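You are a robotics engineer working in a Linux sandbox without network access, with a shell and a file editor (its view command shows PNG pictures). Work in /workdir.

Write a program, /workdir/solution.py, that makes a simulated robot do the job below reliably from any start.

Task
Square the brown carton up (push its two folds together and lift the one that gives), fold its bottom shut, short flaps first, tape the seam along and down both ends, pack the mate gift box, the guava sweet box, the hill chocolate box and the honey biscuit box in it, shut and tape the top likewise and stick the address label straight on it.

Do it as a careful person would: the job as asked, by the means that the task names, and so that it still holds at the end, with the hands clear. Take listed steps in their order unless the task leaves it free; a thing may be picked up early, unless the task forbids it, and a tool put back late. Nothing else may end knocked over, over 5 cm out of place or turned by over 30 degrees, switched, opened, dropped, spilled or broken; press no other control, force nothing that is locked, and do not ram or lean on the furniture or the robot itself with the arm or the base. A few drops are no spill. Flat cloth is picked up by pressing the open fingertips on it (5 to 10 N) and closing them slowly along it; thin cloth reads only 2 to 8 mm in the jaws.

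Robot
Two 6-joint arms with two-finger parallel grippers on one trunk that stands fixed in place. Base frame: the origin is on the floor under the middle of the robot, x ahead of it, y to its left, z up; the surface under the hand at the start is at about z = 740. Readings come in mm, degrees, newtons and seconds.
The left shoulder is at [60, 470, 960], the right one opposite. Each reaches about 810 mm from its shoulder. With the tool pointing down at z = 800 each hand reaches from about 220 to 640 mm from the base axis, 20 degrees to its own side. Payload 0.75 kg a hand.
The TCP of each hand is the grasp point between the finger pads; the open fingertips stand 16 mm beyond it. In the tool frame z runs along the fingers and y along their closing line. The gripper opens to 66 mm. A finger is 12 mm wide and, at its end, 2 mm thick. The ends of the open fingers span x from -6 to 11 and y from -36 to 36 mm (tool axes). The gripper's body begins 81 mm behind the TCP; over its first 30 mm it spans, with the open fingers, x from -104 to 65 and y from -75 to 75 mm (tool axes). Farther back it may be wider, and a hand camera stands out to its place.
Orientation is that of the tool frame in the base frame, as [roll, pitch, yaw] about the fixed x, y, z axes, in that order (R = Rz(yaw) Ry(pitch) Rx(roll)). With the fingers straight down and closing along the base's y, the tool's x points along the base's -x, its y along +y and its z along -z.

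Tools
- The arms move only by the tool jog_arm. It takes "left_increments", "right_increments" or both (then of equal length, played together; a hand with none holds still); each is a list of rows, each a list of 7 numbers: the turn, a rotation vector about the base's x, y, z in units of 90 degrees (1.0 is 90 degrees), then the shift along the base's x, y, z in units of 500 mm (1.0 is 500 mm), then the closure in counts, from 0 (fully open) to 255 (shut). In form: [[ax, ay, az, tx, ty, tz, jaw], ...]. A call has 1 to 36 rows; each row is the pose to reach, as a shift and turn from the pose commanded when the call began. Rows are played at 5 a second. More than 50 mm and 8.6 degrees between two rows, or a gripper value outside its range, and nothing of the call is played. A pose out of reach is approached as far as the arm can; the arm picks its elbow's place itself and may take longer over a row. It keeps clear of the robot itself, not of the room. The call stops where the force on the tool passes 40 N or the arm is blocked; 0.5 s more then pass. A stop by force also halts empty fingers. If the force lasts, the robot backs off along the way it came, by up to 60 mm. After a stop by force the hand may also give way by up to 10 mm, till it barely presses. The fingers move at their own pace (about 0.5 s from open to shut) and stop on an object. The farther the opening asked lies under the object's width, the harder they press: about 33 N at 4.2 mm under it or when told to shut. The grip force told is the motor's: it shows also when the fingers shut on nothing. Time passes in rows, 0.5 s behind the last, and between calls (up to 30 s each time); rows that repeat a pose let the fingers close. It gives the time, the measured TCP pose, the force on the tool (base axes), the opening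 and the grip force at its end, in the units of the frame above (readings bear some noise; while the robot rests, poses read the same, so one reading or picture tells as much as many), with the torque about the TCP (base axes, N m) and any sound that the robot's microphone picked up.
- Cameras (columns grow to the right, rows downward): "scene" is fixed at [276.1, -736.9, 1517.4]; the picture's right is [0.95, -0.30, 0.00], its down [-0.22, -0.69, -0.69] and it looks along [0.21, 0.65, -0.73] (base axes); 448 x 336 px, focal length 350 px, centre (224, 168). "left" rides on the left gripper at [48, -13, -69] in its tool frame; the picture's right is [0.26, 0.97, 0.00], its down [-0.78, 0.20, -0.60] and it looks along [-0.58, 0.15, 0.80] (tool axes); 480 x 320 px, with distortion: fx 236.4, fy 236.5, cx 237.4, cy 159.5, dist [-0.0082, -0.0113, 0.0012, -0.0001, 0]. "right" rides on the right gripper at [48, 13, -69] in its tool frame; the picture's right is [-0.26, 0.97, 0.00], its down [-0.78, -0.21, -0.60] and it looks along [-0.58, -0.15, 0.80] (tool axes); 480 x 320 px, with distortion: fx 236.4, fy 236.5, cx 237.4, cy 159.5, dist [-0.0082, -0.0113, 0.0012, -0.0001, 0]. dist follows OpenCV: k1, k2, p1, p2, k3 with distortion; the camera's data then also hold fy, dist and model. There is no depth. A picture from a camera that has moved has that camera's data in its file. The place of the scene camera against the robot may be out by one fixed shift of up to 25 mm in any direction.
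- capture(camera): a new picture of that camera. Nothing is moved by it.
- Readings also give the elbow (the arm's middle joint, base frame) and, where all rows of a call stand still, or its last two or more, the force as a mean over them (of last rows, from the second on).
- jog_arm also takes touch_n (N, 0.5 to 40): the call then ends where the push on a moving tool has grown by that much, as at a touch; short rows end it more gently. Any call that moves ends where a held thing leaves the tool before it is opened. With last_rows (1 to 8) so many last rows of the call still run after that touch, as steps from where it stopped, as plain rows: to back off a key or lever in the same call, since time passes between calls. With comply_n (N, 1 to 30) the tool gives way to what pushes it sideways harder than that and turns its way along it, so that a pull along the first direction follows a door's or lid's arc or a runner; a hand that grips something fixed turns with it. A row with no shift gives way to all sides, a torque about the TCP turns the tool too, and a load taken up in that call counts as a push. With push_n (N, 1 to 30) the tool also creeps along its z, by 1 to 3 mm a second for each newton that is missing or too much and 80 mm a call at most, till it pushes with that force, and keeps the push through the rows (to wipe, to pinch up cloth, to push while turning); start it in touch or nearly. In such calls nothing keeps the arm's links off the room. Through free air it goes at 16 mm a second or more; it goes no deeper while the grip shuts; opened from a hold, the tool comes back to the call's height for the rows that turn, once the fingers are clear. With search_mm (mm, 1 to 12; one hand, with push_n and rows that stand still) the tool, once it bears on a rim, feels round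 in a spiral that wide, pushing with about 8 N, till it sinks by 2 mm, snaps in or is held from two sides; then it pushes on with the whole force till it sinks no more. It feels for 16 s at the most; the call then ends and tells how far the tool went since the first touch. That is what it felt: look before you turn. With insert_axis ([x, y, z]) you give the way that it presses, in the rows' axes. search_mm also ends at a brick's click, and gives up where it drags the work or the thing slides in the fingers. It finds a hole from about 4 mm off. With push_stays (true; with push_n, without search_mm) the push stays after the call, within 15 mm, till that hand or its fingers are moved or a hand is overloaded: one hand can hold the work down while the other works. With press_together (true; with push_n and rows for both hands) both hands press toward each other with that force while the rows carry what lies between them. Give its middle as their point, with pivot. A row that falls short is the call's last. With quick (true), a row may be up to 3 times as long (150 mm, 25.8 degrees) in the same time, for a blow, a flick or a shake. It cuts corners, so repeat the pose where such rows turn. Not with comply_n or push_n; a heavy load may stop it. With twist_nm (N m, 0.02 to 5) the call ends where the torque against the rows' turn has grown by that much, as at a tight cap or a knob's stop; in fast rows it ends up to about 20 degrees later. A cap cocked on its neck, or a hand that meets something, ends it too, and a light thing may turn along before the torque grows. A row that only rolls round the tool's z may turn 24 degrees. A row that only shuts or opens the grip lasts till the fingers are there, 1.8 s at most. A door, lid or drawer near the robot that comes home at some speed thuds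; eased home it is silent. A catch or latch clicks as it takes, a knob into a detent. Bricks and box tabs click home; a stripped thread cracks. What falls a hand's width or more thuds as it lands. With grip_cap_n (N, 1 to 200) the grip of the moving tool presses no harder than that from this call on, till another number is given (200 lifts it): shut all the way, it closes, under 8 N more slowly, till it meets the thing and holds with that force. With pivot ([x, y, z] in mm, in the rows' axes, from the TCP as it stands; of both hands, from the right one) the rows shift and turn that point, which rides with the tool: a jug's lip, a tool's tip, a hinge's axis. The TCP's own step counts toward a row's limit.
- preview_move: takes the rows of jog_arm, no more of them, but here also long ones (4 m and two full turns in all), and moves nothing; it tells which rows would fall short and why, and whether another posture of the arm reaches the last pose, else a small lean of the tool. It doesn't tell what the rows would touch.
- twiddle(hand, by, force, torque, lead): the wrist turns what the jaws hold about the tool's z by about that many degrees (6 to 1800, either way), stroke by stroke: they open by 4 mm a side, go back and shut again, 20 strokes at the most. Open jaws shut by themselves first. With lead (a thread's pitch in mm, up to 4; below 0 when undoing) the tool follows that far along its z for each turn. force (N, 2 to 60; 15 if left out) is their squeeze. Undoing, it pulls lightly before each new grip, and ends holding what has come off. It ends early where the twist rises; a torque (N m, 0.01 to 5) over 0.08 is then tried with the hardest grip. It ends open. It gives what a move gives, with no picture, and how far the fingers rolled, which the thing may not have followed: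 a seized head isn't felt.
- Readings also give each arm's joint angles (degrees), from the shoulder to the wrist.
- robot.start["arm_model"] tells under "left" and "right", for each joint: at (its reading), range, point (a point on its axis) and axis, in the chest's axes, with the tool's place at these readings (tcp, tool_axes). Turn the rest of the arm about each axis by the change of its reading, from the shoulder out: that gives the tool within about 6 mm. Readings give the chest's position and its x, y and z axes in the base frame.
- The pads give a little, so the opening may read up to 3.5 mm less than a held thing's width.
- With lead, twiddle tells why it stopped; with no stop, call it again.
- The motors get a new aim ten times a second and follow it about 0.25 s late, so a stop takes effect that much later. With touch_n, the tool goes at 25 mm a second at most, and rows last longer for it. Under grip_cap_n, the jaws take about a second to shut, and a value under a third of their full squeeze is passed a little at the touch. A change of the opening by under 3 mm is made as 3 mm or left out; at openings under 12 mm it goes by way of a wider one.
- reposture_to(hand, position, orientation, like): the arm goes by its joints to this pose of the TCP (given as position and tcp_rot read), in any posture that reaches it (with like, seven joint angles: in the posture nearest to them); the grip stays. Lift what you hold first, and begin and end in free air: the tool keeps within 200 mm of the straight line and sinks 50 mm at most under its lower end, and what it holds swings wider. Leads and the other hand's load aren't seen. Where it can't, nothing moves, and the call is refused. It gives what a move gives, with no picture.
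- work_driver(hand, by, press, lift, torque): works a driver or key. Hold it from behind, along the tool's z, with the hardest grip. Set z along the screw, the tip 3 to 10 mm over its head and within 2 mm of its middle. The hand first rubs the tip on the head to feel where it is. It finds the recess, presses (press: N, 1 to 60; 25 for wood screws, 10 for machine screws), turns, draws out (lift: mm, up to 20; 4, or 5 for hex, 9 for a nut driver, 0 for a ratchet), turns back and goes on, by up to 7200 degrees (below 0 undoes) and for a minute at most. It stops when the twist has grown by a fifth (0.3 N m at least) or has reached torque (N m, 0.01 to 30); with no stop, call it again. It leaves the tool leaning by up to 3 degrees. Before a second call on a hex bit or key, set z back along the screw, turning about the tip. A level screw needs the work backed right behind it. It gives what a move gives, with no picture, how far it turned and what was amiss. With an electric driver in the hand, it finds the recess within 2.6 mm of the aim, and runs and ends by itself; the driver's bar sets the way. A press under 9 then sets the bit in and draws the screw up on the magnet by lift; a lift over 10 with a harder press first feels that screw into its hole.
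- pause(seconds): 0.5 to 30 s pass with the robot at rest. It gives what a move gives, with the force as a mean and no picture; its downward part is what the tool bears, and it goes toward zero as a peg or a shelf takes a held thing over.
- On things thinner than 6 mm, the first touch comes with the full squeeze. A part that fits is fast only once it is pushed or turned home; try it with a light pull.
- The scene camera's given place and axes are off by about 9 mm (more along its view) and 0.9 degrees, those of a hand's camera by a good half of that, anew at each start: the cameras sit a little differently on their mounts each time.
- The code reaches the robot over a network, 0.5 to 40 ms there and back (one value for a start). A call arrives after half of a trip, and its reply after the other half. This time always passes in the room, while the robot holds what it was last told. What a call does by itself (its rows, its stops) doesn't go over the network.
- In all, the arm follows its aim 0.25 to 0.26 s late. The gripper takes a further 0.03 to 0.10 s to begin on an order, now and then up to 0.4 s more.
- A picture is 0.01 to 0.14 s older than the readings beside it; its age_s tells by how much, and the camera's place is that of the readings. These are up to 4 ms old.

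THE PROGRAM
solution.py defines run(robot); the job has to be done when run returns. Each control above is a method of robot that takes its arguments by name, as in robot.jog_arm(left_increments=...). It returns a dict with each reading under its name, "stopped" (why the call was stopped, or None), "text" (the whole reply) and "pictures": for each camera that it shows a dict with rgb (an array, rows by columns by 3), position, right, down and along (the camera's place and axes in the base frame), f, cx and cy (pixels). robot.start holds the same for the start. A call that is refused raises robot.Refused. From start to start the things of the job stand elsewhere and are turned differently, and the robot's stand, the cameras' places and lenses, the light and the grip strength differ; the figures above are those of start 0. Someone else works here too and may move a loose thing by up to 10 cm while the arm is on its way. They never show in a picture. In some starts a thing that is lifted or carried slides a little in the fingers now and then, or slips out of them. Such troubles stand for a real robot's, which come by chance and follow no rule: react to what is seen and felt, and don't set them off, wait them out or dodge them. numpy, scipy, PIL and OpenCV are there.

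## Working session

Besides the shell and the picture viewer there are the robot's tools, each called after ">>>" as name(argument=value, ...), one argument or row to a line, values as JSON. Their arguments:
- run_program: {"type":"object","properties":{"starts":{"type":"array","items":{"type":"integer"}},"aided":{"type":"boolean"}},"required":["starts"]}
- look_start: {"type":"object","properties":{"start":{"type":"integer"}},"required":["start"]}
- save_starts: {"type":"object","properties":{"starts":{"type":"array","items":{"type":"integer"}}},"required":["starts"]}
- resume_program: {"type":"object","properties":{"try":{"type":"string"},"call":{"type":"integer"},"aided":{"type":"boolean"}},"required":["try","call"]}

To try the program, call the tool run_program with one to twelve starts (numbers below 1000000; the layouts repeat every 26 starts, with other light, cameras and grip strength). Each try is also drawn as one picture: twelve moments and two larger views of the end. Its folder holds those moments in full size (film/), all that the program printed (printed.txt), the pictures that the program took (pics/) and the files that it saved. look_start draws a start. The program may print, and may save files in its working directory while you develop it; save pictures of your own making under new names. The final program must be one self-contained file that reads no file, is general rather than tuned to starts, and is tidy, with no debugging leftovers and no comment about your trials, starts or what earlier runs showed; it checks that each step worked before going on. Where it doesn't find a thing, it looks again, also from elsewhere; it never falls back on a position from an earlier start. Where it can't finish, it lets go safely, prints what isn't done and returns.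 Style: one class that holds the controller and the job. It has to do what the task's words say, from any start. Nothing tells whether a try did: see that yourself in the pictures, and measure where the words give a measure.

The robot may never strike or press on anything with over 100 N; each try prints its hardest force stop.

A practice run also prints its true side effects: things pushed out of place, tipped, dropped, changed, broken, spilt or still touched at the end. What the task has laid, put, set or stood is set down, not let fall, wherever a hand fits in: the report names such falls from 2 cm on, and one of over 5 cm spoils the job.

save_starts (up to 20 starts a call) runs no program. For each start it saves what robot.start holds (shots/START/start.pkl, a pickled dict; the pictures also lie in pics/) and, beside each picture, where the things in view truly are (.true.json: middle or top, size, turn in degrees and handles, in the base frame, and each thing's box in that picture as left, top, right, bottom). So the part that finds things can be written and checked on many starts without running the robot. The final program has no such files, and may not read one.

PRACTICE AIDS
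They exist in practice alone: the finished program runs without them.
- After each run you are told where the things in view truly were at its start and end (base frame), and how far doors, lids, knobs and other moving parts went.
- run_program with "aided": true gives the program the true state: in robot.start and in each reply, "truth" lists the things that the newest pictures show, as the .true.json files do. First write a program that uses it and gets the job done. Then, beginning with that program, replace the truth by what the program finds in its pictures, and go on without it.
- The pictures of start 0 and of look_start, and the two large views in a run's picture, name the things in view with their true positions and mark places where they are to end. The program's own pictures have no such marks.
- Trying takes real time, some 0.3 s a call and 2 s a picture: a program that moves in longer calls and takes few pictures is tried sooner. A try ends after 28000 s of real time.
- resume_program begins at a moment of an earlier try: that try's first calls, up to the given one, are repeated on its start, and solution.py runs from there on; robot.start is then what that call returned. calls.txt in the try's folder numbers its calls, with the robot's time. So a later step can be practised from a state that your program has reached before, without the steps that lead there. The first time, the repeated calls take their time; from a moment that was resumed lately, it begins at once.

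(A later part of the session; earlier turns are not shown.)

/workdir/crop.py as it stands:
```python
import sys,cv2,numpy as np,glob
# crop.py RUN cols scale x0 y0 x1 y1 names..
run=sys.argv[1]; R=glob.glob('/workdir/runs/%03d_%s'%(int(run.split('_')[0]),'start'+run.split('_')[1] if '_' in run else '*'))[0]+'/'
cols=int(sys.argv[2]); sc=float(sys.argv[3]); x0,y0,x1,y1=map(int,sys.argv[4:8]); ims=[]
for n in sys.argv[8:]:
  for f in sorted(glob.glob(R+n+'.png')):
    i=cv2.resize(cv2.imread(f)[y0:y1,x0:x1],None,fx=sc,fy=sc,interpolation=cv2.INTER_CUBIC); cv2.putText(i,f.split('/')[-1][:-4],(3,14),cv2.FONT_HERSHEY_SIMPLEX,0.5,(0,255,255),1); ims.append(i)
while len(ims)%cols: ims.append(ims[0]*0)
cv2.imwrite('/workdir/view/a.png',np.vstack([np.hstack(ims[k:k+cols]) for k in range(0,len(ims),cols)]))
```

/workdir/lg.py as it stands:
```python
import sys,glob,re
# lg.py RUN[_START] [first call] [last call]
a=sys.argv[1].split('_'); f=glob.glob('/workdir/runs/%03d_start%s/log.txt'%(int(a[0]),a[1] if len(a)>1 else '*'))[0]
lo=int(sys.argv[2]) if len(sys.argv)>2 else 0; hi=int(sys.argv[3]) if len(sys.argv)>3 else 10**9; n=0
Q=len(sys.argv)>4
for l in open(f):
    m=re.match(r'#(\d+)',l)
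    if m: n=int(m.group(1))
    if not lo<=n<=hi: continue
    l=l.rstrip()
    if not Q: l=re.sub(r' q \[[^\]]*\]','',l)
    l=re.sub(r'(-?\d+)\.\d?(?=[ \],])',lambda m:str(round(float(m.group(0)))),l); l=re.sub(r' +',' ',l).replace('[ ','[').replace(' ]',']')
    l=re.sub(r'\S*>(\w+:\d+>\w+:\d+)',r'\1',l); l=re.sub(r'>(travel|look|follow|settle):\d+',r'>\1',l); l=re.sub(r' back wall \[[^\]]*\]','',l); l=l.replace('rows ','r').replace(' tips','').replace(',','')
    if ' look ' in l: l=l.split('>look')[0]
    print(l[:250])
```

```bash
cd /workdir; cat src/g_tape.py src/h_pack.py src/i_label.py src/z_tail.py; cat devrun.py
```

```text
    # Taping

    def on_handle(self, up, opening):
        """The right hand on the handle of the gun where it lies."""
        frame = turn(Z * self.gun[2])
        return vec(*self.gun[:2], TABLE + 29 + up) + frame @ HANDLE, frame @ turn(Y * -36) @ turn(X * 180), opening

    def rolling(self, distance, up, tilt, aside=0):
        """The right hand with the gun's roller at a place by the seam, and its handle raised by `tilt`."""
        middle, along, across = self.frame()
        frame = np.column_stack([-along * cos(tilt) - Z * sin(tilt), Z * cos(tilt) - along * sin(tilt), -across])
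        roller = middle + distance * along + aside * across + (up + 2) * Z
        return roller + frame @ (vec(*self.gun_grip[:3]) - ROLLER), frame @ turn(Y * -self.gun_grip[3]) @ turn(X * 180), 0

    def held_gun(self, grip, pose):
        """Origin and axes of the gun in a hand, from the place of the TCP on it and the angle it has sagged to."""
        frame = pose[1] @ turn(X * 180) @ turn(Y * grip[3])
        return pose[0] - frame @ grip[:3], frame

    def take_gun(self):
        for _ in range(5):
            if self.gun is None:
                self.search(RIGHT, 'tape gun', lambda views: self.seek_gun(views, self.cells[..., 1] < -250), vec(450, -520, 0))
            before = self.gun
            self.travel({RIGHT: [self.on_handle(140, OPEN)]})
            if not self.seek_gun([self.look(RIGHT)], np.linalg.norm(self.cells[..., :2] - before[:2], axis=2) < 240):
                self.gun = None
            elif norm(self.gun[:2] - before[:2]) < 25 and abs(wrap(self.gun[2] - before[2])) < 12:
                self.go(RIGHT, self.on_handle(42, 56))
                self.settle([RIGHT])
                self.go(RIGHT, self.on_handle(0, 56), step=15)
                self.settle([RIGHT], tries=1)
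                self.grip([RIGHT], 0)
                if self.holds(RIGHT, 23, 3) and not self.go(RIGHT, self.on_handle(70, 0), step=12):
                    self.gun_grip = vec(-56, -17, -2, 51)
                    origin, frame = self.held_gun(self.gun_grip, (np.zeros(3), np.eye(3)))
                    self.load[RIGHT] = GUN_HULL @ frame.T + origin
                    del self.obstacles['gun']
                    self.go(RIGHT, self.on_handle(170, 0), step=25)
                    return
                self.go(RIGHT, self.on_handle(0, 0), self.on_handle(0, 56), self.on_handle(60, 56), step=15)
        raise RuntimeError('the tape gun is not to be gripped')

    def put_gun(self):
        self.travel({RIGHT: [self.on_handle(170, 0)]}, step=50, swing=10)
        self.go(RIGHT, self.on_handle(75, 0))
        self.go(RIGHT, self.on_handle(0, 0), step=12, hold=1)
        self.grip([RIGHT], 56)
        self.load[RIGHT] = np.zeros((0, 3))
        self.go(RIGHT, self.on_handle(110, 56), step=25)
        self.obstacles['gun'] = block((*self.gun[:2], TABLE), self.gun[2], (307, 125, 58))

    def see_gun(self, view):
        """Finds how the gun sits in the fingers."""
        pose = self.pose(RIGHT)
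        values, _, agree = self.fit([view], lambda v: [('red', gun_shape(*self.held_gun(v, pose)))], self.gun_grip, (6, 1, 4, 4), (16, 8, 4, 3))

    def astride(self, up):
        """The left hand with a fingertip on each long flap."""
        middle, along, _ = self.frame()
        return tips_at(middle + 62 * along + (up + 2) * Z, leaning(-along, (along, 38)), OPEN)

    def beside_seam(self, up):
        """The left hand with both fingertips on the back flap, clear of the tape."""
        middle, along, across = self.frame()
        return tips_at(middle + 20 * along + 70 * across + (up + 2) * Z, leaning(across, (across, 45)), 56)

    def tape(self):
        """Rolls the tape up the far end, along the seam and down the near end, while the left hand holds the carton."""
        self.take_gun()
        self.travel({RIGHT: [self.rolling(-175, 30, 86, -60)]}, step=50, swing=10)
        views = [self.look(h) for h in HANDS]
        self.see_gun(views[1])
        self.see_carton(views[:1])
        self.travel({LEFT: [self.astride(75)]})
        self.go(LEFT, self.astride(40), self.astride(-12), step=15)
        self.go(RIGHT, self.rolling(-160, -10, 86), self.rolling(-158, -52, 86))
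        self.settle([RIGHT])
        self.go(RIGHT, self.rolling(-124, -52, 86), step=10, hold=1)
        self.go(RIGHT, *(self.rolling(*a) for a in ((-123, -4, 84), (-115, 6, 76), (-98, 4, 70), (-62, 2, 66))), step=10, swing=4)
        self.go(RIGHT, shifted(self.goal[RIGHT], -self.lag(RIGHT) * (.7, .7, 0)))
        self.go(LEFT, self.astride(15), shifted(self.astride(40), 40 * self.frame()[2]), self.beside_seam(35), swing=8)
        self.go(LEFT, self.beside_seam(-12), step=12)
        self.go(RIGHT, *(self.rolling(*a) for a in ((-30, 2, 60), (40, 2, 52), (120, 2, 44), (138, 2, 40))), step=14, swing=4)
        self.go(RIGHT, *(self.rolling(*a) for a in ((124, -8, 40), (116, -16, 40), (116, -44, 43))), step=7, swing=4, hold=1)
        self.heard = ''
        for way in (146, -40, 54), (160, -15, 58), (170, 15, 58), (170, 55, 58), (170, 100, 58):
            self.go(RIGHT, self.rolling(*way), step=15)
            if 'snap' in self.heard:
                break
        self.go(RIGHT, self.rolling(170, 70, 58), self.rolling(170, 70, 58, -120))
        self.go(LEFT, self.beside_seam(50))
        self.put_gun()
        self.note_carton(self.carton.rim, (*self.carton.place, 0, 90, 90, 90, 90))
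        self.see_carton(self.overview())

    # Turning the carton over and packing it

    def at_walls(self, *way):
        """Both hands' fingertips against the long walls, through (place, height, roll, lean, gap)."""
        ways = {h: [] for h in HANDS}
        for hand, ((x, y, yaw), z, roll, lean, gap) in itertools.product(HANDS, way):
            out, up = -SIDE[hand] * heading(yaw), turn(heading(yaw) * roll) @ Z
            ways[hand].append(tips_at(vec(x, y, z) + (HALF_WIDTH + 2 + gap) * out, axes(-out * cos(lean) - up * sin(lean), up), OPEN))
        return ways

    def turn_over(self):
        """Squeezes the carton between both hands and rolls it onto its taped bottom."""
        if self.make_room():
            self.see_carton(self.overview())
        place = self.carton.place
        self.travel(self.at_walls((place, 905, 0, 32, 60)))
        self.move(self.at_walls((place, 852, 0, 32, 22)), step=20)
        self.settle(HANDS, tries=1)
        self.move(self.at_walls((place, 856, 0, 32, -15)), step=10, hold=1)
        self.move(self.at_walls((place, 900, 0, 24, -15), (TURN_SPOT, 955, 0, 12, -15),
                                *((TURN_SPOT, 955, roll, 0, -15) for roll in (-45, -90, -135)), (TURN_SPOT, 955, -180, -12, -15),
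                                (PACK_SPOT, 870, -180, -30, -15)), step=18, swing=7)
        self.move(self.at_walls((PACK_SPOT, 816, -180, -34, -15)), step=10, hold=1)
        self.move(self.at_walls((PACK_SPOT, 820, -180, -34, 30), (PACK_SPOT, 900, -180, -34, 70)), step=18)
        self.note_carton(TABLE + WALL + 3, (*PACK_SPOT, 0, 0, 0, 0, 0))
        self.see_carton(self.overview())

    def in_carton(self, name, end, height, tilt=0):
        """The left hand with a box whose underside is at a height over its stack's place."""
        middle, along, _ = self.frame()
        distance, lean, offset = STACKS[name]
        box = SimpleNamespace(foot=vec(*(middle + distance * along)[:2], height), yaw=yaw_of(along), size=self.boxes[name].size)
        position, tool, _ = self.box_grip(box, 1, lean, offset)
        return position, turn(along * tilt) @ tool, 0

    def pack_box(self, name):
        """Tries to set a box on its stack in the carton; returns whether it lies there."""
        ends = self.packing_ends(name, self.boxes[name])
        if not ends:
            if not self.park(name, False):
                raise RuntimeError(f'the {name} is out of reach')
            return False
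        end = min(ends, key=lambda e: abs(wrap(yaw_of(heading(self.boxes[name].yaw) * e) - 175)))
        if not self.take_box(LEFT, name, end, *STACKS[name][1:]):
            return False
        height = TABLE + 7 + sum(self.boxes[n].size[2] for n in self.packed if STACKS[n] == STACKS[name])
        over = self.carton.rim + FLAP + 20
        tilt = next((a for a in (0, 6, 12) if leeway(LEFT, self.in_carton(name, 1, over, a)) > 4), 18)
        if not self.carried(LEFT, name, self.travel({LEFT: [raised(self.goal[LEFT]), self.in_carton(name, 1, over, tilt)]}, step=55, swing=14)):
            return False
        self.go(LEFT, self.in_carton(name, 1, over - 70, tilt / 2), self.in_carton(name, 1, over - 110), step=22)
        self.settle([LEFT])
        self.go(LEFT, self.in_carton(name, 1, height - 3), step=14, hold=1)
        self.put_box(LEFT)
        self.go(LEFT, *(shifted(self.in_carton(name, 1, z, a), 0, OPEN) for z, a in ((over - 110, 0), (over - 70, tilt / 2), (over, tilt))))
        return True

    def pack(self):
        for name in BOXES:
            if not any(self.pack_box(name) for _ in range(6)):
                raise RuntimeError(f'the {name} is not to be packed')
            self.packed.append(name)
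        self.see_carton(self.overview())

    # The label

    def at_label(self, middle, yaw, slant, opening, back=0):
        """The left jaws on the free end of a level label, which they come at from the side by `slant`."""
        way = heading(yaw - slant)
        point = middle - 45 * heading(yaw) + 18 * heading(yaw + 90) - back * way
        return tips_at(point, axes(way * cos(20) - Z * sin(20), np.cross(way, Z)), opening)

    def on_top(self, distance, up, opening):
        """The right fingertips on the label."""
        middle, along, across = self.frame()
        return tips_at(middle + distance * along + 38 * across + (up + 2) * Z, leaning(-Z, (-across, 29)), opening)

    def take_label(self):
        """Peels the label off its feeder; returns the slant at which it is held."""
        near = vec(600, 100, TABLE) if self.label is None else vec(*self.label[:2], TABLE)
        self.search(LEFT, 'label', self.seek_label, near)
        middle, yaw = vec(*self.label[:2], TABLE + LABEL_HEIGHT), self.label[2]
        slant = next((a for a in (55, 62, 70, 78) if leeway(LEFT, self.at_label(middle, yaw, a, 0), True) > 6), 55)
        self.repose(LEFT, self.at_label(middle + 60 * Z, yaw, slant, 32, 70), True)
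        self.go(LEFT, self.at_label(middle, yaw, slant, 32, 45))
        self.settle([LEFT], 1.5)
        self.go(LEFT, self.at_label(middle, yaw, slant, 32), step=12)
        self.settle([LEFT], 1.5, 1)
        self.grip([LEFT], 0)
        self.go(LEFT, *(self.at_label(middle - back * heading(yaw) + up * Z, yaw, slant, 0)
                        for back, up in ((10, 20), (20, 50), (40, 90), (80, 160))), step=10)
        return slant

    def stick_label(self):
        slant = self.take_label()
        middle, along, across = self.frame()

        def over(distance, up, opening=0, back=0):
            return self.at_label(middle + distance * along + 40 * across + (up + 2) * Z, yaw_of(-along), slant, opening, back)

        self.go(LEFT, over(-12, 130), over(-12, 95))
        self.settle([LEFT], 1.5)
        self.look(RIGHT)
        self.go(LEFT, over(-10, 45), over(0, 12), step=8)
        self.travel({RIGHT: [self.on_top(-24, 90, 4)]})
        self.go(RIGHT, self.on_top(-24, 20, 4), self.on_top(-24, -5, 4), step=12)
        self.go(RIGHT, self.on_top(-24, -5, 60), hold=2)
        self.go(LEFT, over(0, 12, 14), over(0, 12, 14, 40), step=7)
        self.go(LEFT, over(0, 70, 14, 110))
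        self.go(RIGHT, self.on_top(-24, 15, 60), self.on_top(0, 15, 4), self.on_top(22, 15, 4), self.on_top(22, -5, 4), step=12, hold=1)
        self.go(RIGHT, self.on_top(22, -5, 60), hold=2)
        self.go(RIGHT, self.on_top(22, 80, 60))
        self.repose(LEFT, self.resting(LEFT), False)
        self.overview()

    # The whole job

    def steps(self):
        def shut(side, spot):
            return [(f'fold the short {side} flaps', lambda: self.fold_short_flaps(spot)), (f'trap the short {side} flaps', self.trap_short_flaps),
                    (f'fold the long {side} flaps', self.fold_long_flaps), (f'tape the {side}', self.tape)]

        return [('find the things', self.survey), ('make room', self.make_room), ('place', lambda: None),
                ('square the carton up', self.square_up), ('stand it up', self.stand_up), *shut('bottom', BOTTOM_SPOT),
                ('turn it over', self.turn_over), ('pack the boxes', self.pack), *shut('top', TOP_SPOT), ('stick the label on', self.stick_label)]

    def run(self):
        for name, step in self.steps():
            step()


def run(robot):
    CartonJob(robot).run()
"""development wrapper: logging, checkpoints, resume"""
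import sys,os,time,pickle,glob,traceback,re
sys.path.insert(0,'/workdir')
import numpy as np, cv2
import job
from job import *
np.set_printoptions(precision=1,suppress=True,linewidth=220)
LOG=open('log.txt','w'); REC=open('rec.pkl','wb')
def log(*a): print(*a,file=LOG,flush=True)
def say(*a): print(*a); log(*a)
class Link:
    def __init__(s,robot,n=0): s.r=robot; s.start=robot.start; s.Refused=robot.Refused; s.n=n; s.truth={}; s.wall={}; s.fresh={}; s.note(robot.start)
    def note(s,r):
        s.fresh={t['name']:t for t in r.get('truth') or []}; s.truth.update(s.fresh)
    def __getattr__(s,name):
        def call(**kw):
            t=time.time(); r=getattr(s.r,name)(**kw); s.n+=1; s.wall[name]=s.wall.get(name,0)+time.time()-t; s.note(r); return r
        return call
    def brief(s):
        f=s.fresh; out=[]
        for k in ('brown carton','brown carton back wall'):
            if k in f: out.append('%s %s %s %s'%(k[13:] or 'front',f[k]['centre'],f[k].get('yaw',''),f[k].get('tilt','')))
        out+=['%s %.0f'%(''.join(w[0] for w in n.split()[2:]),t['now']) for n,t in sorted(f.items()) if 'now' in t]
        return ' '.join(out)
def where():
    return '>'.join('%s:%d'%(f.name,f.lineno) for f in traceback.extract_stack() if f.filename.endswith('job.py') and f.name not in('go','move','grip','send','run'))[-60:]
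class Dev(CartonJob):
    watch=()
    def send(self,rows,**o):
        r=super().send(rows,**o); w=where()
        extra=[l for l in self.now['text'].split('\n') if not l.startswith(('left_','right_','chest','time_s','left joints','right joints','stops so far','truth'))]
        log('#%d t%.0f %s rows %d'%(self.robot.n,self.now['time_s'],w,max(map(len,rows.values()))),*['| %s tips %s lag %s F %s w %.1f q %s'%(h[0],self.tips(h),self.lag(h),self.force(h),self.read(h)[2],self.joints(h).round().astype(int)) for h in rows],[e[:150] for e in extra] or '')
        if any(re.search(k,w) for k in self.watch): self.peek()
        elif self.robot.fresh and not w.startswith(('survey','make_room')): log('      T',self.robot.brief(),self.gunlog())
        for h in rows: pickle.dump((h,self.robot.n,self.command[h],self.joints(h),self.now[h+'_force'],self.now[h+'_moment'],r),REC); REC.flush()
        return r
    def peek(self,cam='scene'):
        P=self.robot.capture(camera=cam)['pictures'][cam]; cv2.imwrite('p%03d.png'%self.robot.n,P['rgb'][...,::-1]); log('      P%d'%self.robot.n,self.robot.brief(),self.gunlog())
    def gunlog(self):
        T=self.robot.truth; g=self.robot.fresh.get('red tape gun')
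        if not g or not len(self.load[RIGHT]) or self.gun_grip is None or self.carton is None: return ''
        gy=self.held_gun(self.gun_grip,self.pose(RIGHT))[1][:,1]; gc=vec(*g['centre'])
        for _ in range(4): gx=unit(gc-vec(*g['handles'][0])-17*gy); gy=unit(gy-gx*(gx@gy))
        _,a,b=self.frame(); c=(vec(*T['brown carton']['centre'])+vec(*T['brown carton back wall']['centre']))/2; c[2]=self.carton.rim+2
        B=np.array([a,b,Z]); o,F=self.held_gun(self.gun_grip,self.pose(RIGHT)); tilt=lambda x:yaw_of((-x@a,-x[2]))
        return 'roller %s tilt %.0f read %s %.0f'%(B@(gc+141.5*gx-50.5*gy-c),tilt(gx),B@(o+F@ROLLER-c),tilt(F[:,0]))
    def view_of(self,hand,shot,joints,pose):
        pickle.dump(dict(hand=hand,shot=shot,joints=joints,pose=pose,truth=self.robot.fresh,fault=self.fault,tint=dict(self.table_tint)),open('v%03d.pkl'%self.robot.n,'wb'))
        v=super().view_of(hand,shot,joints,pose); v.n=self.robot.n; log('#%d look'%v.n,hand,where(),self.robot.brief()); return v
    def fit(self,views,model,guess,*a,**k):
        r=super().fit(views,model,guess,*a,**k); log('   fit',where(),vec(*guess),'->',r[0],'sd',r[1],'agree %.2f'%r[2])
        for v in views:
            if not hasattr(v,'im'): v.im=cv2.resize(np.uint8(v.rgb[...,::-1]),None,fx=1.5,fy=1.5)
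            if len(views)>2 and (len(guess)<7 and k.get('calibrate') or len(guess)==4): continue
            for c,F in model(r[0]): cv2.polylines(v.im,[np.int32(np.clip(q*1.5+.25,-3000,3000)*8) for q in self.project(v,F)],True,(255,255,0) if r[2]>.6 else (255,0,255),1,cv2.LINE_AA,3)
            cv2.imwrite('f%03d.png'%v.n,v.im)
        return r
def startno(): return int(os.getcwd().split('start')[-1])
def main(robot,src=None,first=0,last=99,watch=(),cls=Dev,extra=None):
    """src: run whose checkpoint before step `first` is taken up"""
    link=Link(robot); j=cls(link); j.watch=watch
    if src is not None:
        n,state=pickle.load(open(glob.glob('/workdir/runs/%03d_start%d/ck%02d.pkl'%(src,startno(),first))[0],'rb')); j.__dict__.update(state); link.n=n; j.watch=watch
    t0=time.time(); steps=j.steps()
    def check(k):
        pickle.dump((link.n,{a:b for a,b in j.__dict__.items() if a!='robot'}|{'now':{a:b for a,b in j.now.items() if a not in('pictures','truth')}}),open('ck%02d.pkl'%k,'wb'))
    try:
        for k in range(first,min(last+1,len(steps))):
            check(k); say('== step %d %s: call %d, sim %.0f, wall %.0f'%(k,steps[k][0],link.n,j.now['time_s'],time.time()-t0)); steps[k][1]()
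        check(k+1); say('== end: call %d, sim %.0f, wall %.0f'%(link.n,j.now['time_s'],time.time()-t0),{a:round(b) for a,b in link.wall.items()})
        if extra: extra(j)
    except Exception as e:
        say('FAILED at call',link.n,traceback.format_exc()[-700:])
    return j
```

```bash
cd /workdir; ls runs/085_start0 runs/085_start0/film | head -80; python3 crop.py 085 3 2.4 100 20 320 220 p135 p139 p143 p149 p156
```

```text
runs/085_start0:
calls.txt
ck08.pkl
f125.png
film
film.png
log.txt
p135.png
p139.png
p143.png
p149.png
p156.png
p167.png
pics
printed.txt
rec.pkl
solution.py
v125.pkl

runs/085_start0/film:
00_119s.png
01_125s.png
02_140s.png
03_147s.png
04_157s.png
05_176s.png
06_182s.png
07_191s.png
08_202s.png
09_202s.png
10_219s.png
11_222s.png
```

View /workdir/view/a.png

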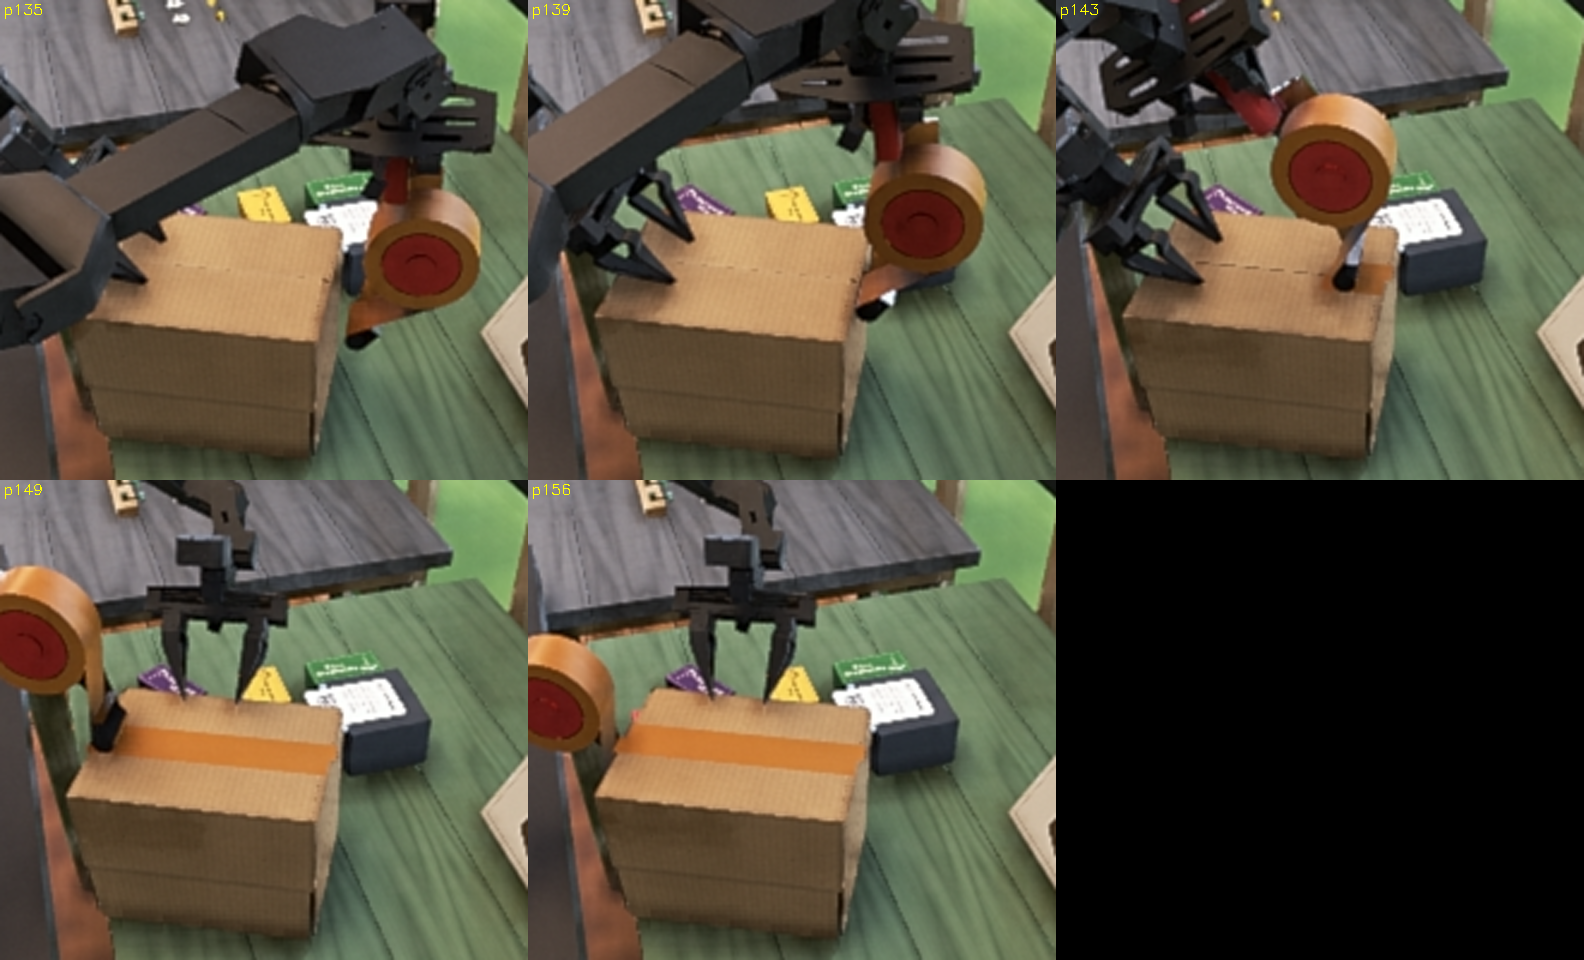

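View /workdir/runs/085_start0/film.png

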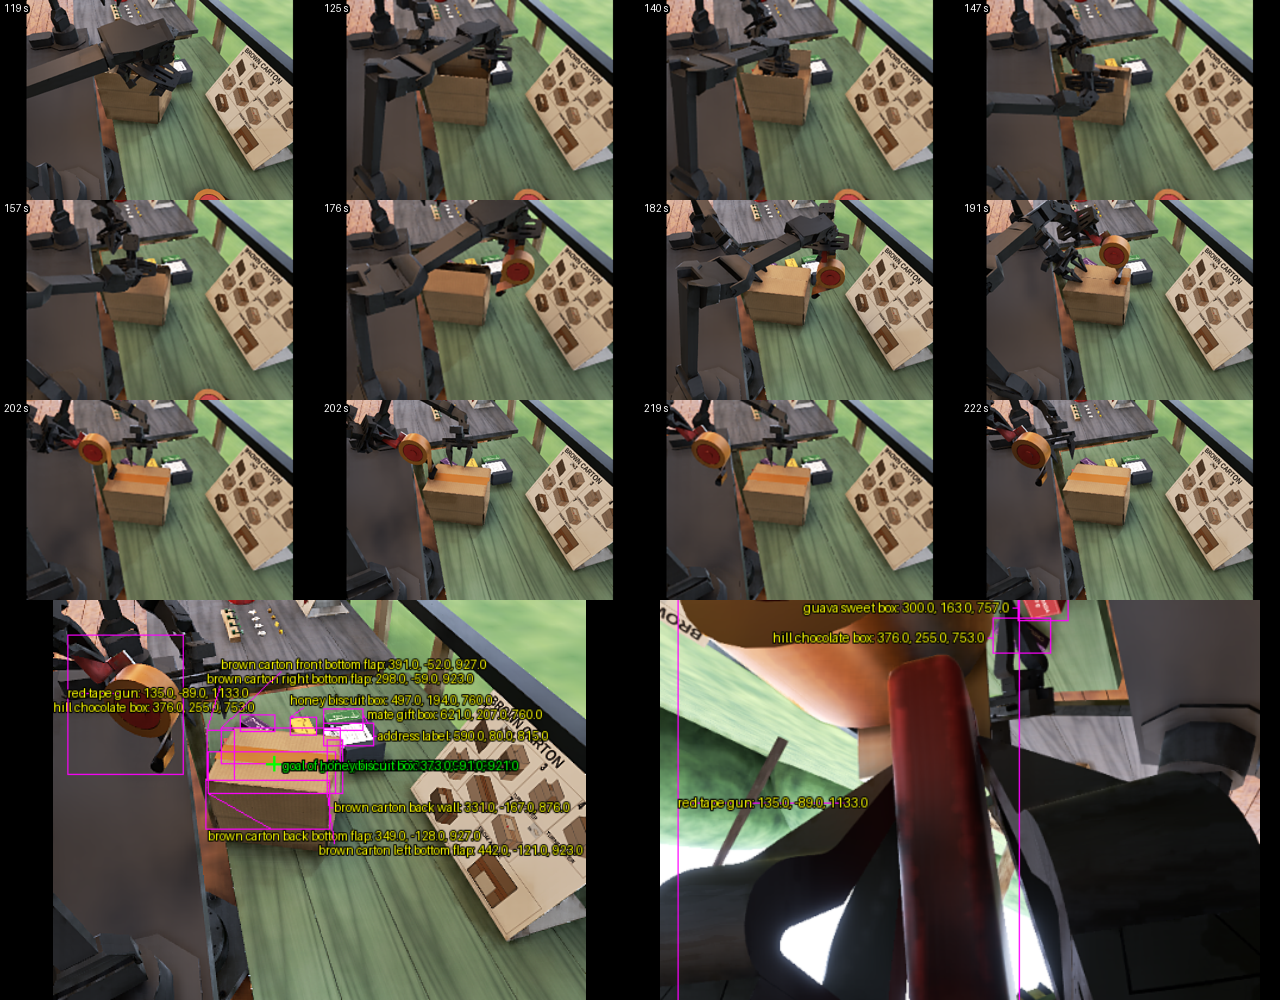

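View /workdir/runs/085_start0/p167.png

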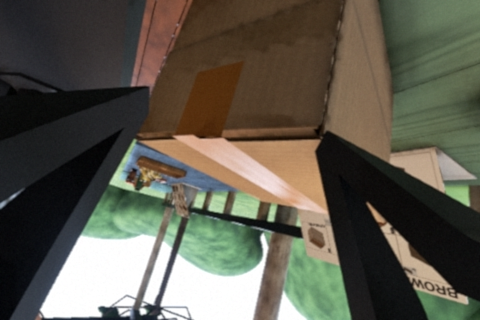

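```bash
cd /workdir; python3 crop.py 085 3 7 215 90 290 215 p135 p139 p143 p149 p156; python3 lg.py 085 130 168
```

```text
#130 t170 take_gun:1244 r5 | r [399 -630 917] lag [4 0 9] F [0 -1 -8] w 21.7
 T front [409 -12 876] 155 90 bbf 45 bw 92 fbf 46 ftf 1 lbf 89 lw 88 rbf 89 rtf -0 rw 88 roller [-421 -400 -57] tilt 22 read [-422 -400 -52] 20
#131 t176 travel:471 r26 | r [527 -214 1135] lag [-1 0 10] F [-9 -4 -10] w 21.7
 T front [409 -12 876] 155 90 bbf 45 btf 2 bw 92 fbf 46 ftf 1 lbf 89 ltf -0 lw 88 rbf 89 rtf -0 rw 88 roller [-173 -60 19] tilt 87 read [-172 -63 20] 87
#132 t179 travel:471 r12 | l [312 -61 1001] lag [2 0 3] F [-1 6 -1] w 65.7
 T front [409 -12 876] 155 90 bbf 45 btf 2 bw 92 fbf 46 ftf 1 lbf 89 ltf -0 lw 88 rbf 89 rtf -0 rw 88 roller [-173 -59 19] tilt 87 read [-172 -62 20] 87
#133 t181 r7 | l [312 -66 934] lag [1 5 -16] F [-2 0 12] w 64.7
 T front [409 -13 876] 155 90 bbf 89 btf 2 bw 92 fbf 90 ftf 1 lbf 90 ltf -0 lw 88 rbf 90 rtf -0 rw 88 roller [-172 -59 19] tilt 87 read [-172 -62 20] 87
#134 t182 r5 | r [535 -153 1059] lag [1 1 11] F [10 4 -1] w 21.7
 T front [409 -13 876] 155 90 bbf 89 btf 2 bw 92 fbf 90 ftf 1 lbf 90 ltf -0 lw 88 rbf 90 rtf -0 rw 88 roller [-154 0 -58] tilt 87 read [-153 -4 -56] 87
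 P135 front [409 -13 876] 155 90 bbf 89 btf 2 bw 92 fbf 90 ftf 1 lbf 90 lw 88 rbf 90 rtf -0 rw 88 roller [-154 0 -58] tilt 87 read [-153 -4 -56] 87
#136 t184 r5 | r [512 -147 1058] lag [-8 10 13] F [14 3 -2] w 21.7
 T front [409 -13 876] 155 90 bbf 89 btf 2 bw 92 fbf 90 ftf 1 lbf 90 lw 88 rbf 90 rtf -0 rw 88 roller [-135 -4 -60] tilt 85 read [-134 -9 -58] 85
#137 t185 r3 | r [510 -147 1081] lag [-9 11 15] F [3 -1 -7] w 21.7
 T front [409 -13 876] 155 90 bbf 89 btf 2 bw 92 fbf 90 ftf 1 lbf 90 lw 88 rbf 90 rtf -0 rw 88 roller [-136 -7 -37] tilt 84 read [-134 -10 -35] 85
#138 t186 r3 | r [501 -141 1105] lag [-10 10 16] F [4 -1 -9] w 21.7
 T front [409 -13 876] 155 90 bbf 89 btf 2 bw 92 fbf 90 ftf 1 lbf 90 lw 88 rbf 90 rtf -0 rw 88 roller [-135 -6 -13] tilt 81 read [-133 -8 -12] 82
 P139 front [409 -13 876] 155 90 bbf 89 btf 2 bw 92 fbf 90 ftf 1 lbf 90 rbf 90 rtf -0 rw 88 roller [-135 -6 -13] tilt 81 read [-133 -8 -12] 82
#140 t188 r4 | r [472 -127 1120] lag [-10 10 9] F [10 3 1] w 22 ['heard: rip']
 T front [409 -13 876] 155 90 bbf 89 btf 2 bw 92 fbf 90 ftf 1 lbf 90 rbf 90 rtf -0 rw 88 roller [-132 -4 3] tilt 72 read [-128 -7 5] 73
#141 t189 r5 | r [440 -113 1115] lag [-15 12 7] F [12 4 1] w 21.8
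 T front [409 -13 876] 155 90 bbf 89 btf 2 bw 92 fbf 90 ftf 1 lbf 90 rbf 90 rtf -0 rw 88 roller [-131 -6 5] tilt 62 read [-122 -8 5] 65
#142 t191 r6 | r [377 -77 1112] lag [-2 0 0] F [5 6 3] w 22 ['heard: rip']
 T front [409 -12 876] 155 90 bbf 90 btf 2 bw 92 fbf 90 ftf 1 lbf 90 rbf 90 rtf -0 rw 88 roller [-82 3 12] tilt 54 read [-72 2 9] 57
 P143 front [409 -12 876] 155 90 bbf 90 btf 2 bw 92 fbf 90 ftf 1 lbf 90 rbf 90 rtf -0 rw 88 roller [-82 3 12] tilt 54 read [-72 2 9] 57
#144 t192 r1 | r [377 -77 1112] lag [0 0 0] F [-1 0 0] w 22.0
 T front [409 -12 876] 155 90 bbf 90 btf 2 bw 92 fbf 90 ftf 1 lbf 90 rbf 90 rtf -0 rw 88 roller [-82 3 12] tilt 54 read [-72 2 9] 57
#145 t196 r18 | l [382 -14 960] lag [-1 -1 4] F [1 -1 2] w 55.6
 T front [409 -11 876] 155 90 bbf 90 bw 92 fbf 90 ftf 2 lbf 90 lw 88 rbf 90 rtf -0 rw 88 roller [-82 2 12] tilt 54 read [-72 2 9] 58
#146 t197 r4 | l [382 -21 936] lag [-1 5 -19] F [0 -2 14] w 55.6
 T front [409 -13 876] 155 90 bbf 90 bw 92 fbf 90 ftf 1 lbf 90 lw 88 rbf 90 rtf -0 rw 88 roller [-81 4 11] tilt 55 read [-72 3 9] 58
#147 t200 r11 | r [250 -18 1095] lag [-1 0 0] F [0 -6 0] w 22 ['heard: rip rip']
 T front [409 -13 876] 155 90 bbf 90 bw 92 fbf 90 ftf 1 lbf 90 lw 88 rbf 90 rtf -0 rw 88 roller [30 3 12] tilt 44 read [39 2 7] 48
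#148 t202 r8 | r [158 25 1074] lag [-1 0 1] F [2 -6 -2] w 22 ['heard: rip rip']
 T front [409 -12 876] 155 90 bbf 90 bw 92 fbf 90 ftf 1 lbf 90 lw 88 rbf 90 rtf -0 rw 88 roller [107 4 11] tilt 34 read [114 1 6] 37
 P149 front [409 -12 876] 155 90 bbf 90 bw 92 fbf 90 ftf 1 lbf 90 lw 88 rbf 90 rtf -0 rw 88 roller [107 4 11] tilt 34 read [114 1 6] 37
#150 t203 r5 | r [126 37 1054] lag [2 1 9] F [3 -8 -5] w 21.7
 T front [409 -12 876] 155 90 bbf 90 bw 92 fbf 90 ftf 1 lbf 90 lw 88 rbf 90 rtf -0 rw 88 roller [140 -3 -8] tilt 34 read [140 -3 -5] 34
#151 t204 r1 | r [122 40 1050] lag [1 1 9] F [2 -7 -5] w 21.7
 T front [409 -12 876] 155 90 bbf 90 bw 92 fbf 90 ftf 1 lbf 90 lw 88 rbf 90 rtf -0 rw 88 roller [144 -1 -12] tilt 34 read [143 -3 -8] 33
#152 t205 r3 | r [129 35 1043] lag [8 -1 12] F [-5 10 -4] w 21.7
 T front [409 -13 876] 155 90 bbf 90 bw 92 fbf 90 ftf 1 lbf 90 lw 88 rbf 90 rtf -0 rw 88 roller [137 0 -19] tilt 34 read [134 -2 -15] 33
#153 t206 r2 | r [132 32 1040] lag [15 -2 12] F [-7 11 -4] w 21.8
 T front [409 -13 876] 155 90 bbf 90 bw 92 fbf 90 ftf 1 lbf 90 lw 88 rbf 90 rtf -0 rw 88 roller [138 0 -27] tilt 36 read [131 -2 -19] 33
#154 t207 r3 | r [133 31 1023] lag [14 -1 8] F [-4 2 -1] w 22 ['heard: rip']
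 T front [409 -13 876] 155 90 bbf 90 bw 92 fbf 90 ftf 1 lbf 90 lw 88 rbf 90 rtf -0 rw 88 roller [136 -1 -44] tilt 36 read [131 -1 -37] 34
#155 t208 r3 | r [133 30 1005] lag [14 0 8] F [-4 3 -1] w 21.8
 T front [409 -13 876] 155 90 bbf 90 bw 92 fbf 90 ftf 1 lbf 90 lw 88 rbf 90 rtf -0 rw 88 roller [137 -1 -64] tilt 36 read [130 -1 -55] 34
 P156 front [409 -13 876] 155 90 bbf 90 bw 92 fbf 90 ftf 1 lbf 90 lw 88 rbf 90 rtf -0 rw 88 roller [137 -1 -64] tilt 36 read [130 -1 -55] 34
#157 t210 r5 | r [157 22 1024] lag [12 -3 12] F [-5 10 -5] w 21.8
 T front [409 -13 876] 155 90 bbf 90 bw 92 fbf 90 ftf 1 lbf 90 lw 88 rbf 90 rtf -0 rw 88 roller [138 0 -64] tilt 46 read [129 0 -56] 43
#158 t211 r3 | r [173 17 1038] lag [4 -1 12] F [-1 1 -6] w 22 ['heard: snap']
 T front [409 -13 876] 155 90 bbf 90 bw 92 fbf 90 ftf 1 lbf 90 lw 88 rbf 90 rtf -0 rw 88 roller [138 -2 -60] tilt 53 read [131 -3 -54] 50
#159 t212 r2 | r [172 17 1044] lag [2 0 12] F [-1 2 -8] w 21.8
 T front [409 -13 876] 155 90 bbf 90 bw 92 fbf 90 ftf 1 lbf 90 lw 88 rbf 90 rtf -0 rw 88 roller [152 -1 -60] tilt 57 read [144 -3 -54] 54
#160 t213 r2 | r [168 19 1049] lag [0 0 12] F [0 0 -8] w 21.8
 T front [409 -13 876] 155 90 bbf 90 bw 92 fbf 90 ftf 1 lbf 90 lw 88 rbf 90 rtf -0 rw 88 roller [163 -2 -58] tilt 59 read [154 -3 -52] 56
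#161 t214 r3 | r [162 22 1061] lag [0 0 13] F [1 1 -8] w 21.8
 T front [409 -13 876] 155 90 bbf 90 bw 92 fbf 90 ftf 1 lbf 90 lw 88 rbf 90 rtf -0 rw 88 roller [175 -2 -48] tilt 61 read [167 -3 -42] 58
#162 t215 r5 | r [151 26 1095] lag [2 0 9] F [1 -8 -7] w 21.8
 T front [409 -13 876] 155 90 bbf 90 bw 92 fbf 90 ftf 1 lbf 90 lw 88 rbf 90 rtf -0 rw 88 roller [186 -2 -14] tilt 61 read [179 -3 -9] 58
#163 t218 r9 | r [150 28 1155] lag [2 -1 8] F [1 -7 -8] w 21.8
 T front [409 -13 876] 155 90 bbf 90 bw 92 fbf 90 ftf 1 lbf 90 lw 88 rbf 90 rtf -0 rw 88 roller [188 -1 46] tilt 61 read [181 -2 51] 58
#164 t219 r4 | r [107 -62 1165] lag [4 -2 9] F [-1 8 -1] w 21.8
 T front [409 -13 876] 155 90 bbf 90 bw 92 fbf 90 ftf 1 lbf 90 lw 88 rbf 90 rtf -0 rw 88 roller [190 -100 57] tilt 61 read [181 -101 61] 58
#165 t220 r3 | l [383 -14 985] lag [-1 -2 4] F [0 0 -3] w 55.6
 T front [409 -12 876] 155 90 bbf 90 bw 92 fbf 90 ftf 1 lbf 90 lw 88 rbf 90 rtf -0 rw 88 roller [187 -101 56] tilt 60 read [180 -103 61] 58
#166 t222 repose:483>travel r4 | l [253 44 948] lag [1 0 3] F [4 -5 0] w 65.7
 T front [409 -12 876] 155 90 bbf 90 btf 2 bw 92 fbf 90 ftf 1 lbf 90 rbf 90 rtf -0 rw 88 roller [187 -101 56] tilt 60 read [180 -103 61] 58
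 P167 front [409 -12 876] 155 90 bbf 90 btf 2 bw 92 fbf 90 ftf 1 lbf 90 rbf 90 rtf -0 rw 88 roller [187 -101 56] tilt 60 read [180 -103 61] 58
FAILED at call 167 teps[k][0]link.nj.now['time_s']time.time()-t0)); steps[k][1]()
 ~~~~~~~~~~~^^
 File "solution.py" line 25 in tape
 self.repose(LEFTwatching(LEFTm-200*a+190*b+90*Zm-122*a-30*Z)False); self.peek('left')
 ~~~~~~~~~~~^^^^^^^^^^^^^^^^^^^^^^^^^^^^^^^^^^^^^^^^^^^^^^^^^^^^^^^^^^^
 File "/workdir/job.py" line 483 in repose
 self.travel({hand: [pose]})
 ~~~~~~~~~~~^^^^^^^^^^^^^^^^
 File "/workdir/job.py" line 461 in travel
 raise RuntimeError(f'the {hand} hand does not reach {pose[0].round()}')
RuntimeError: the left hand does not reach [596 -62 971]
```

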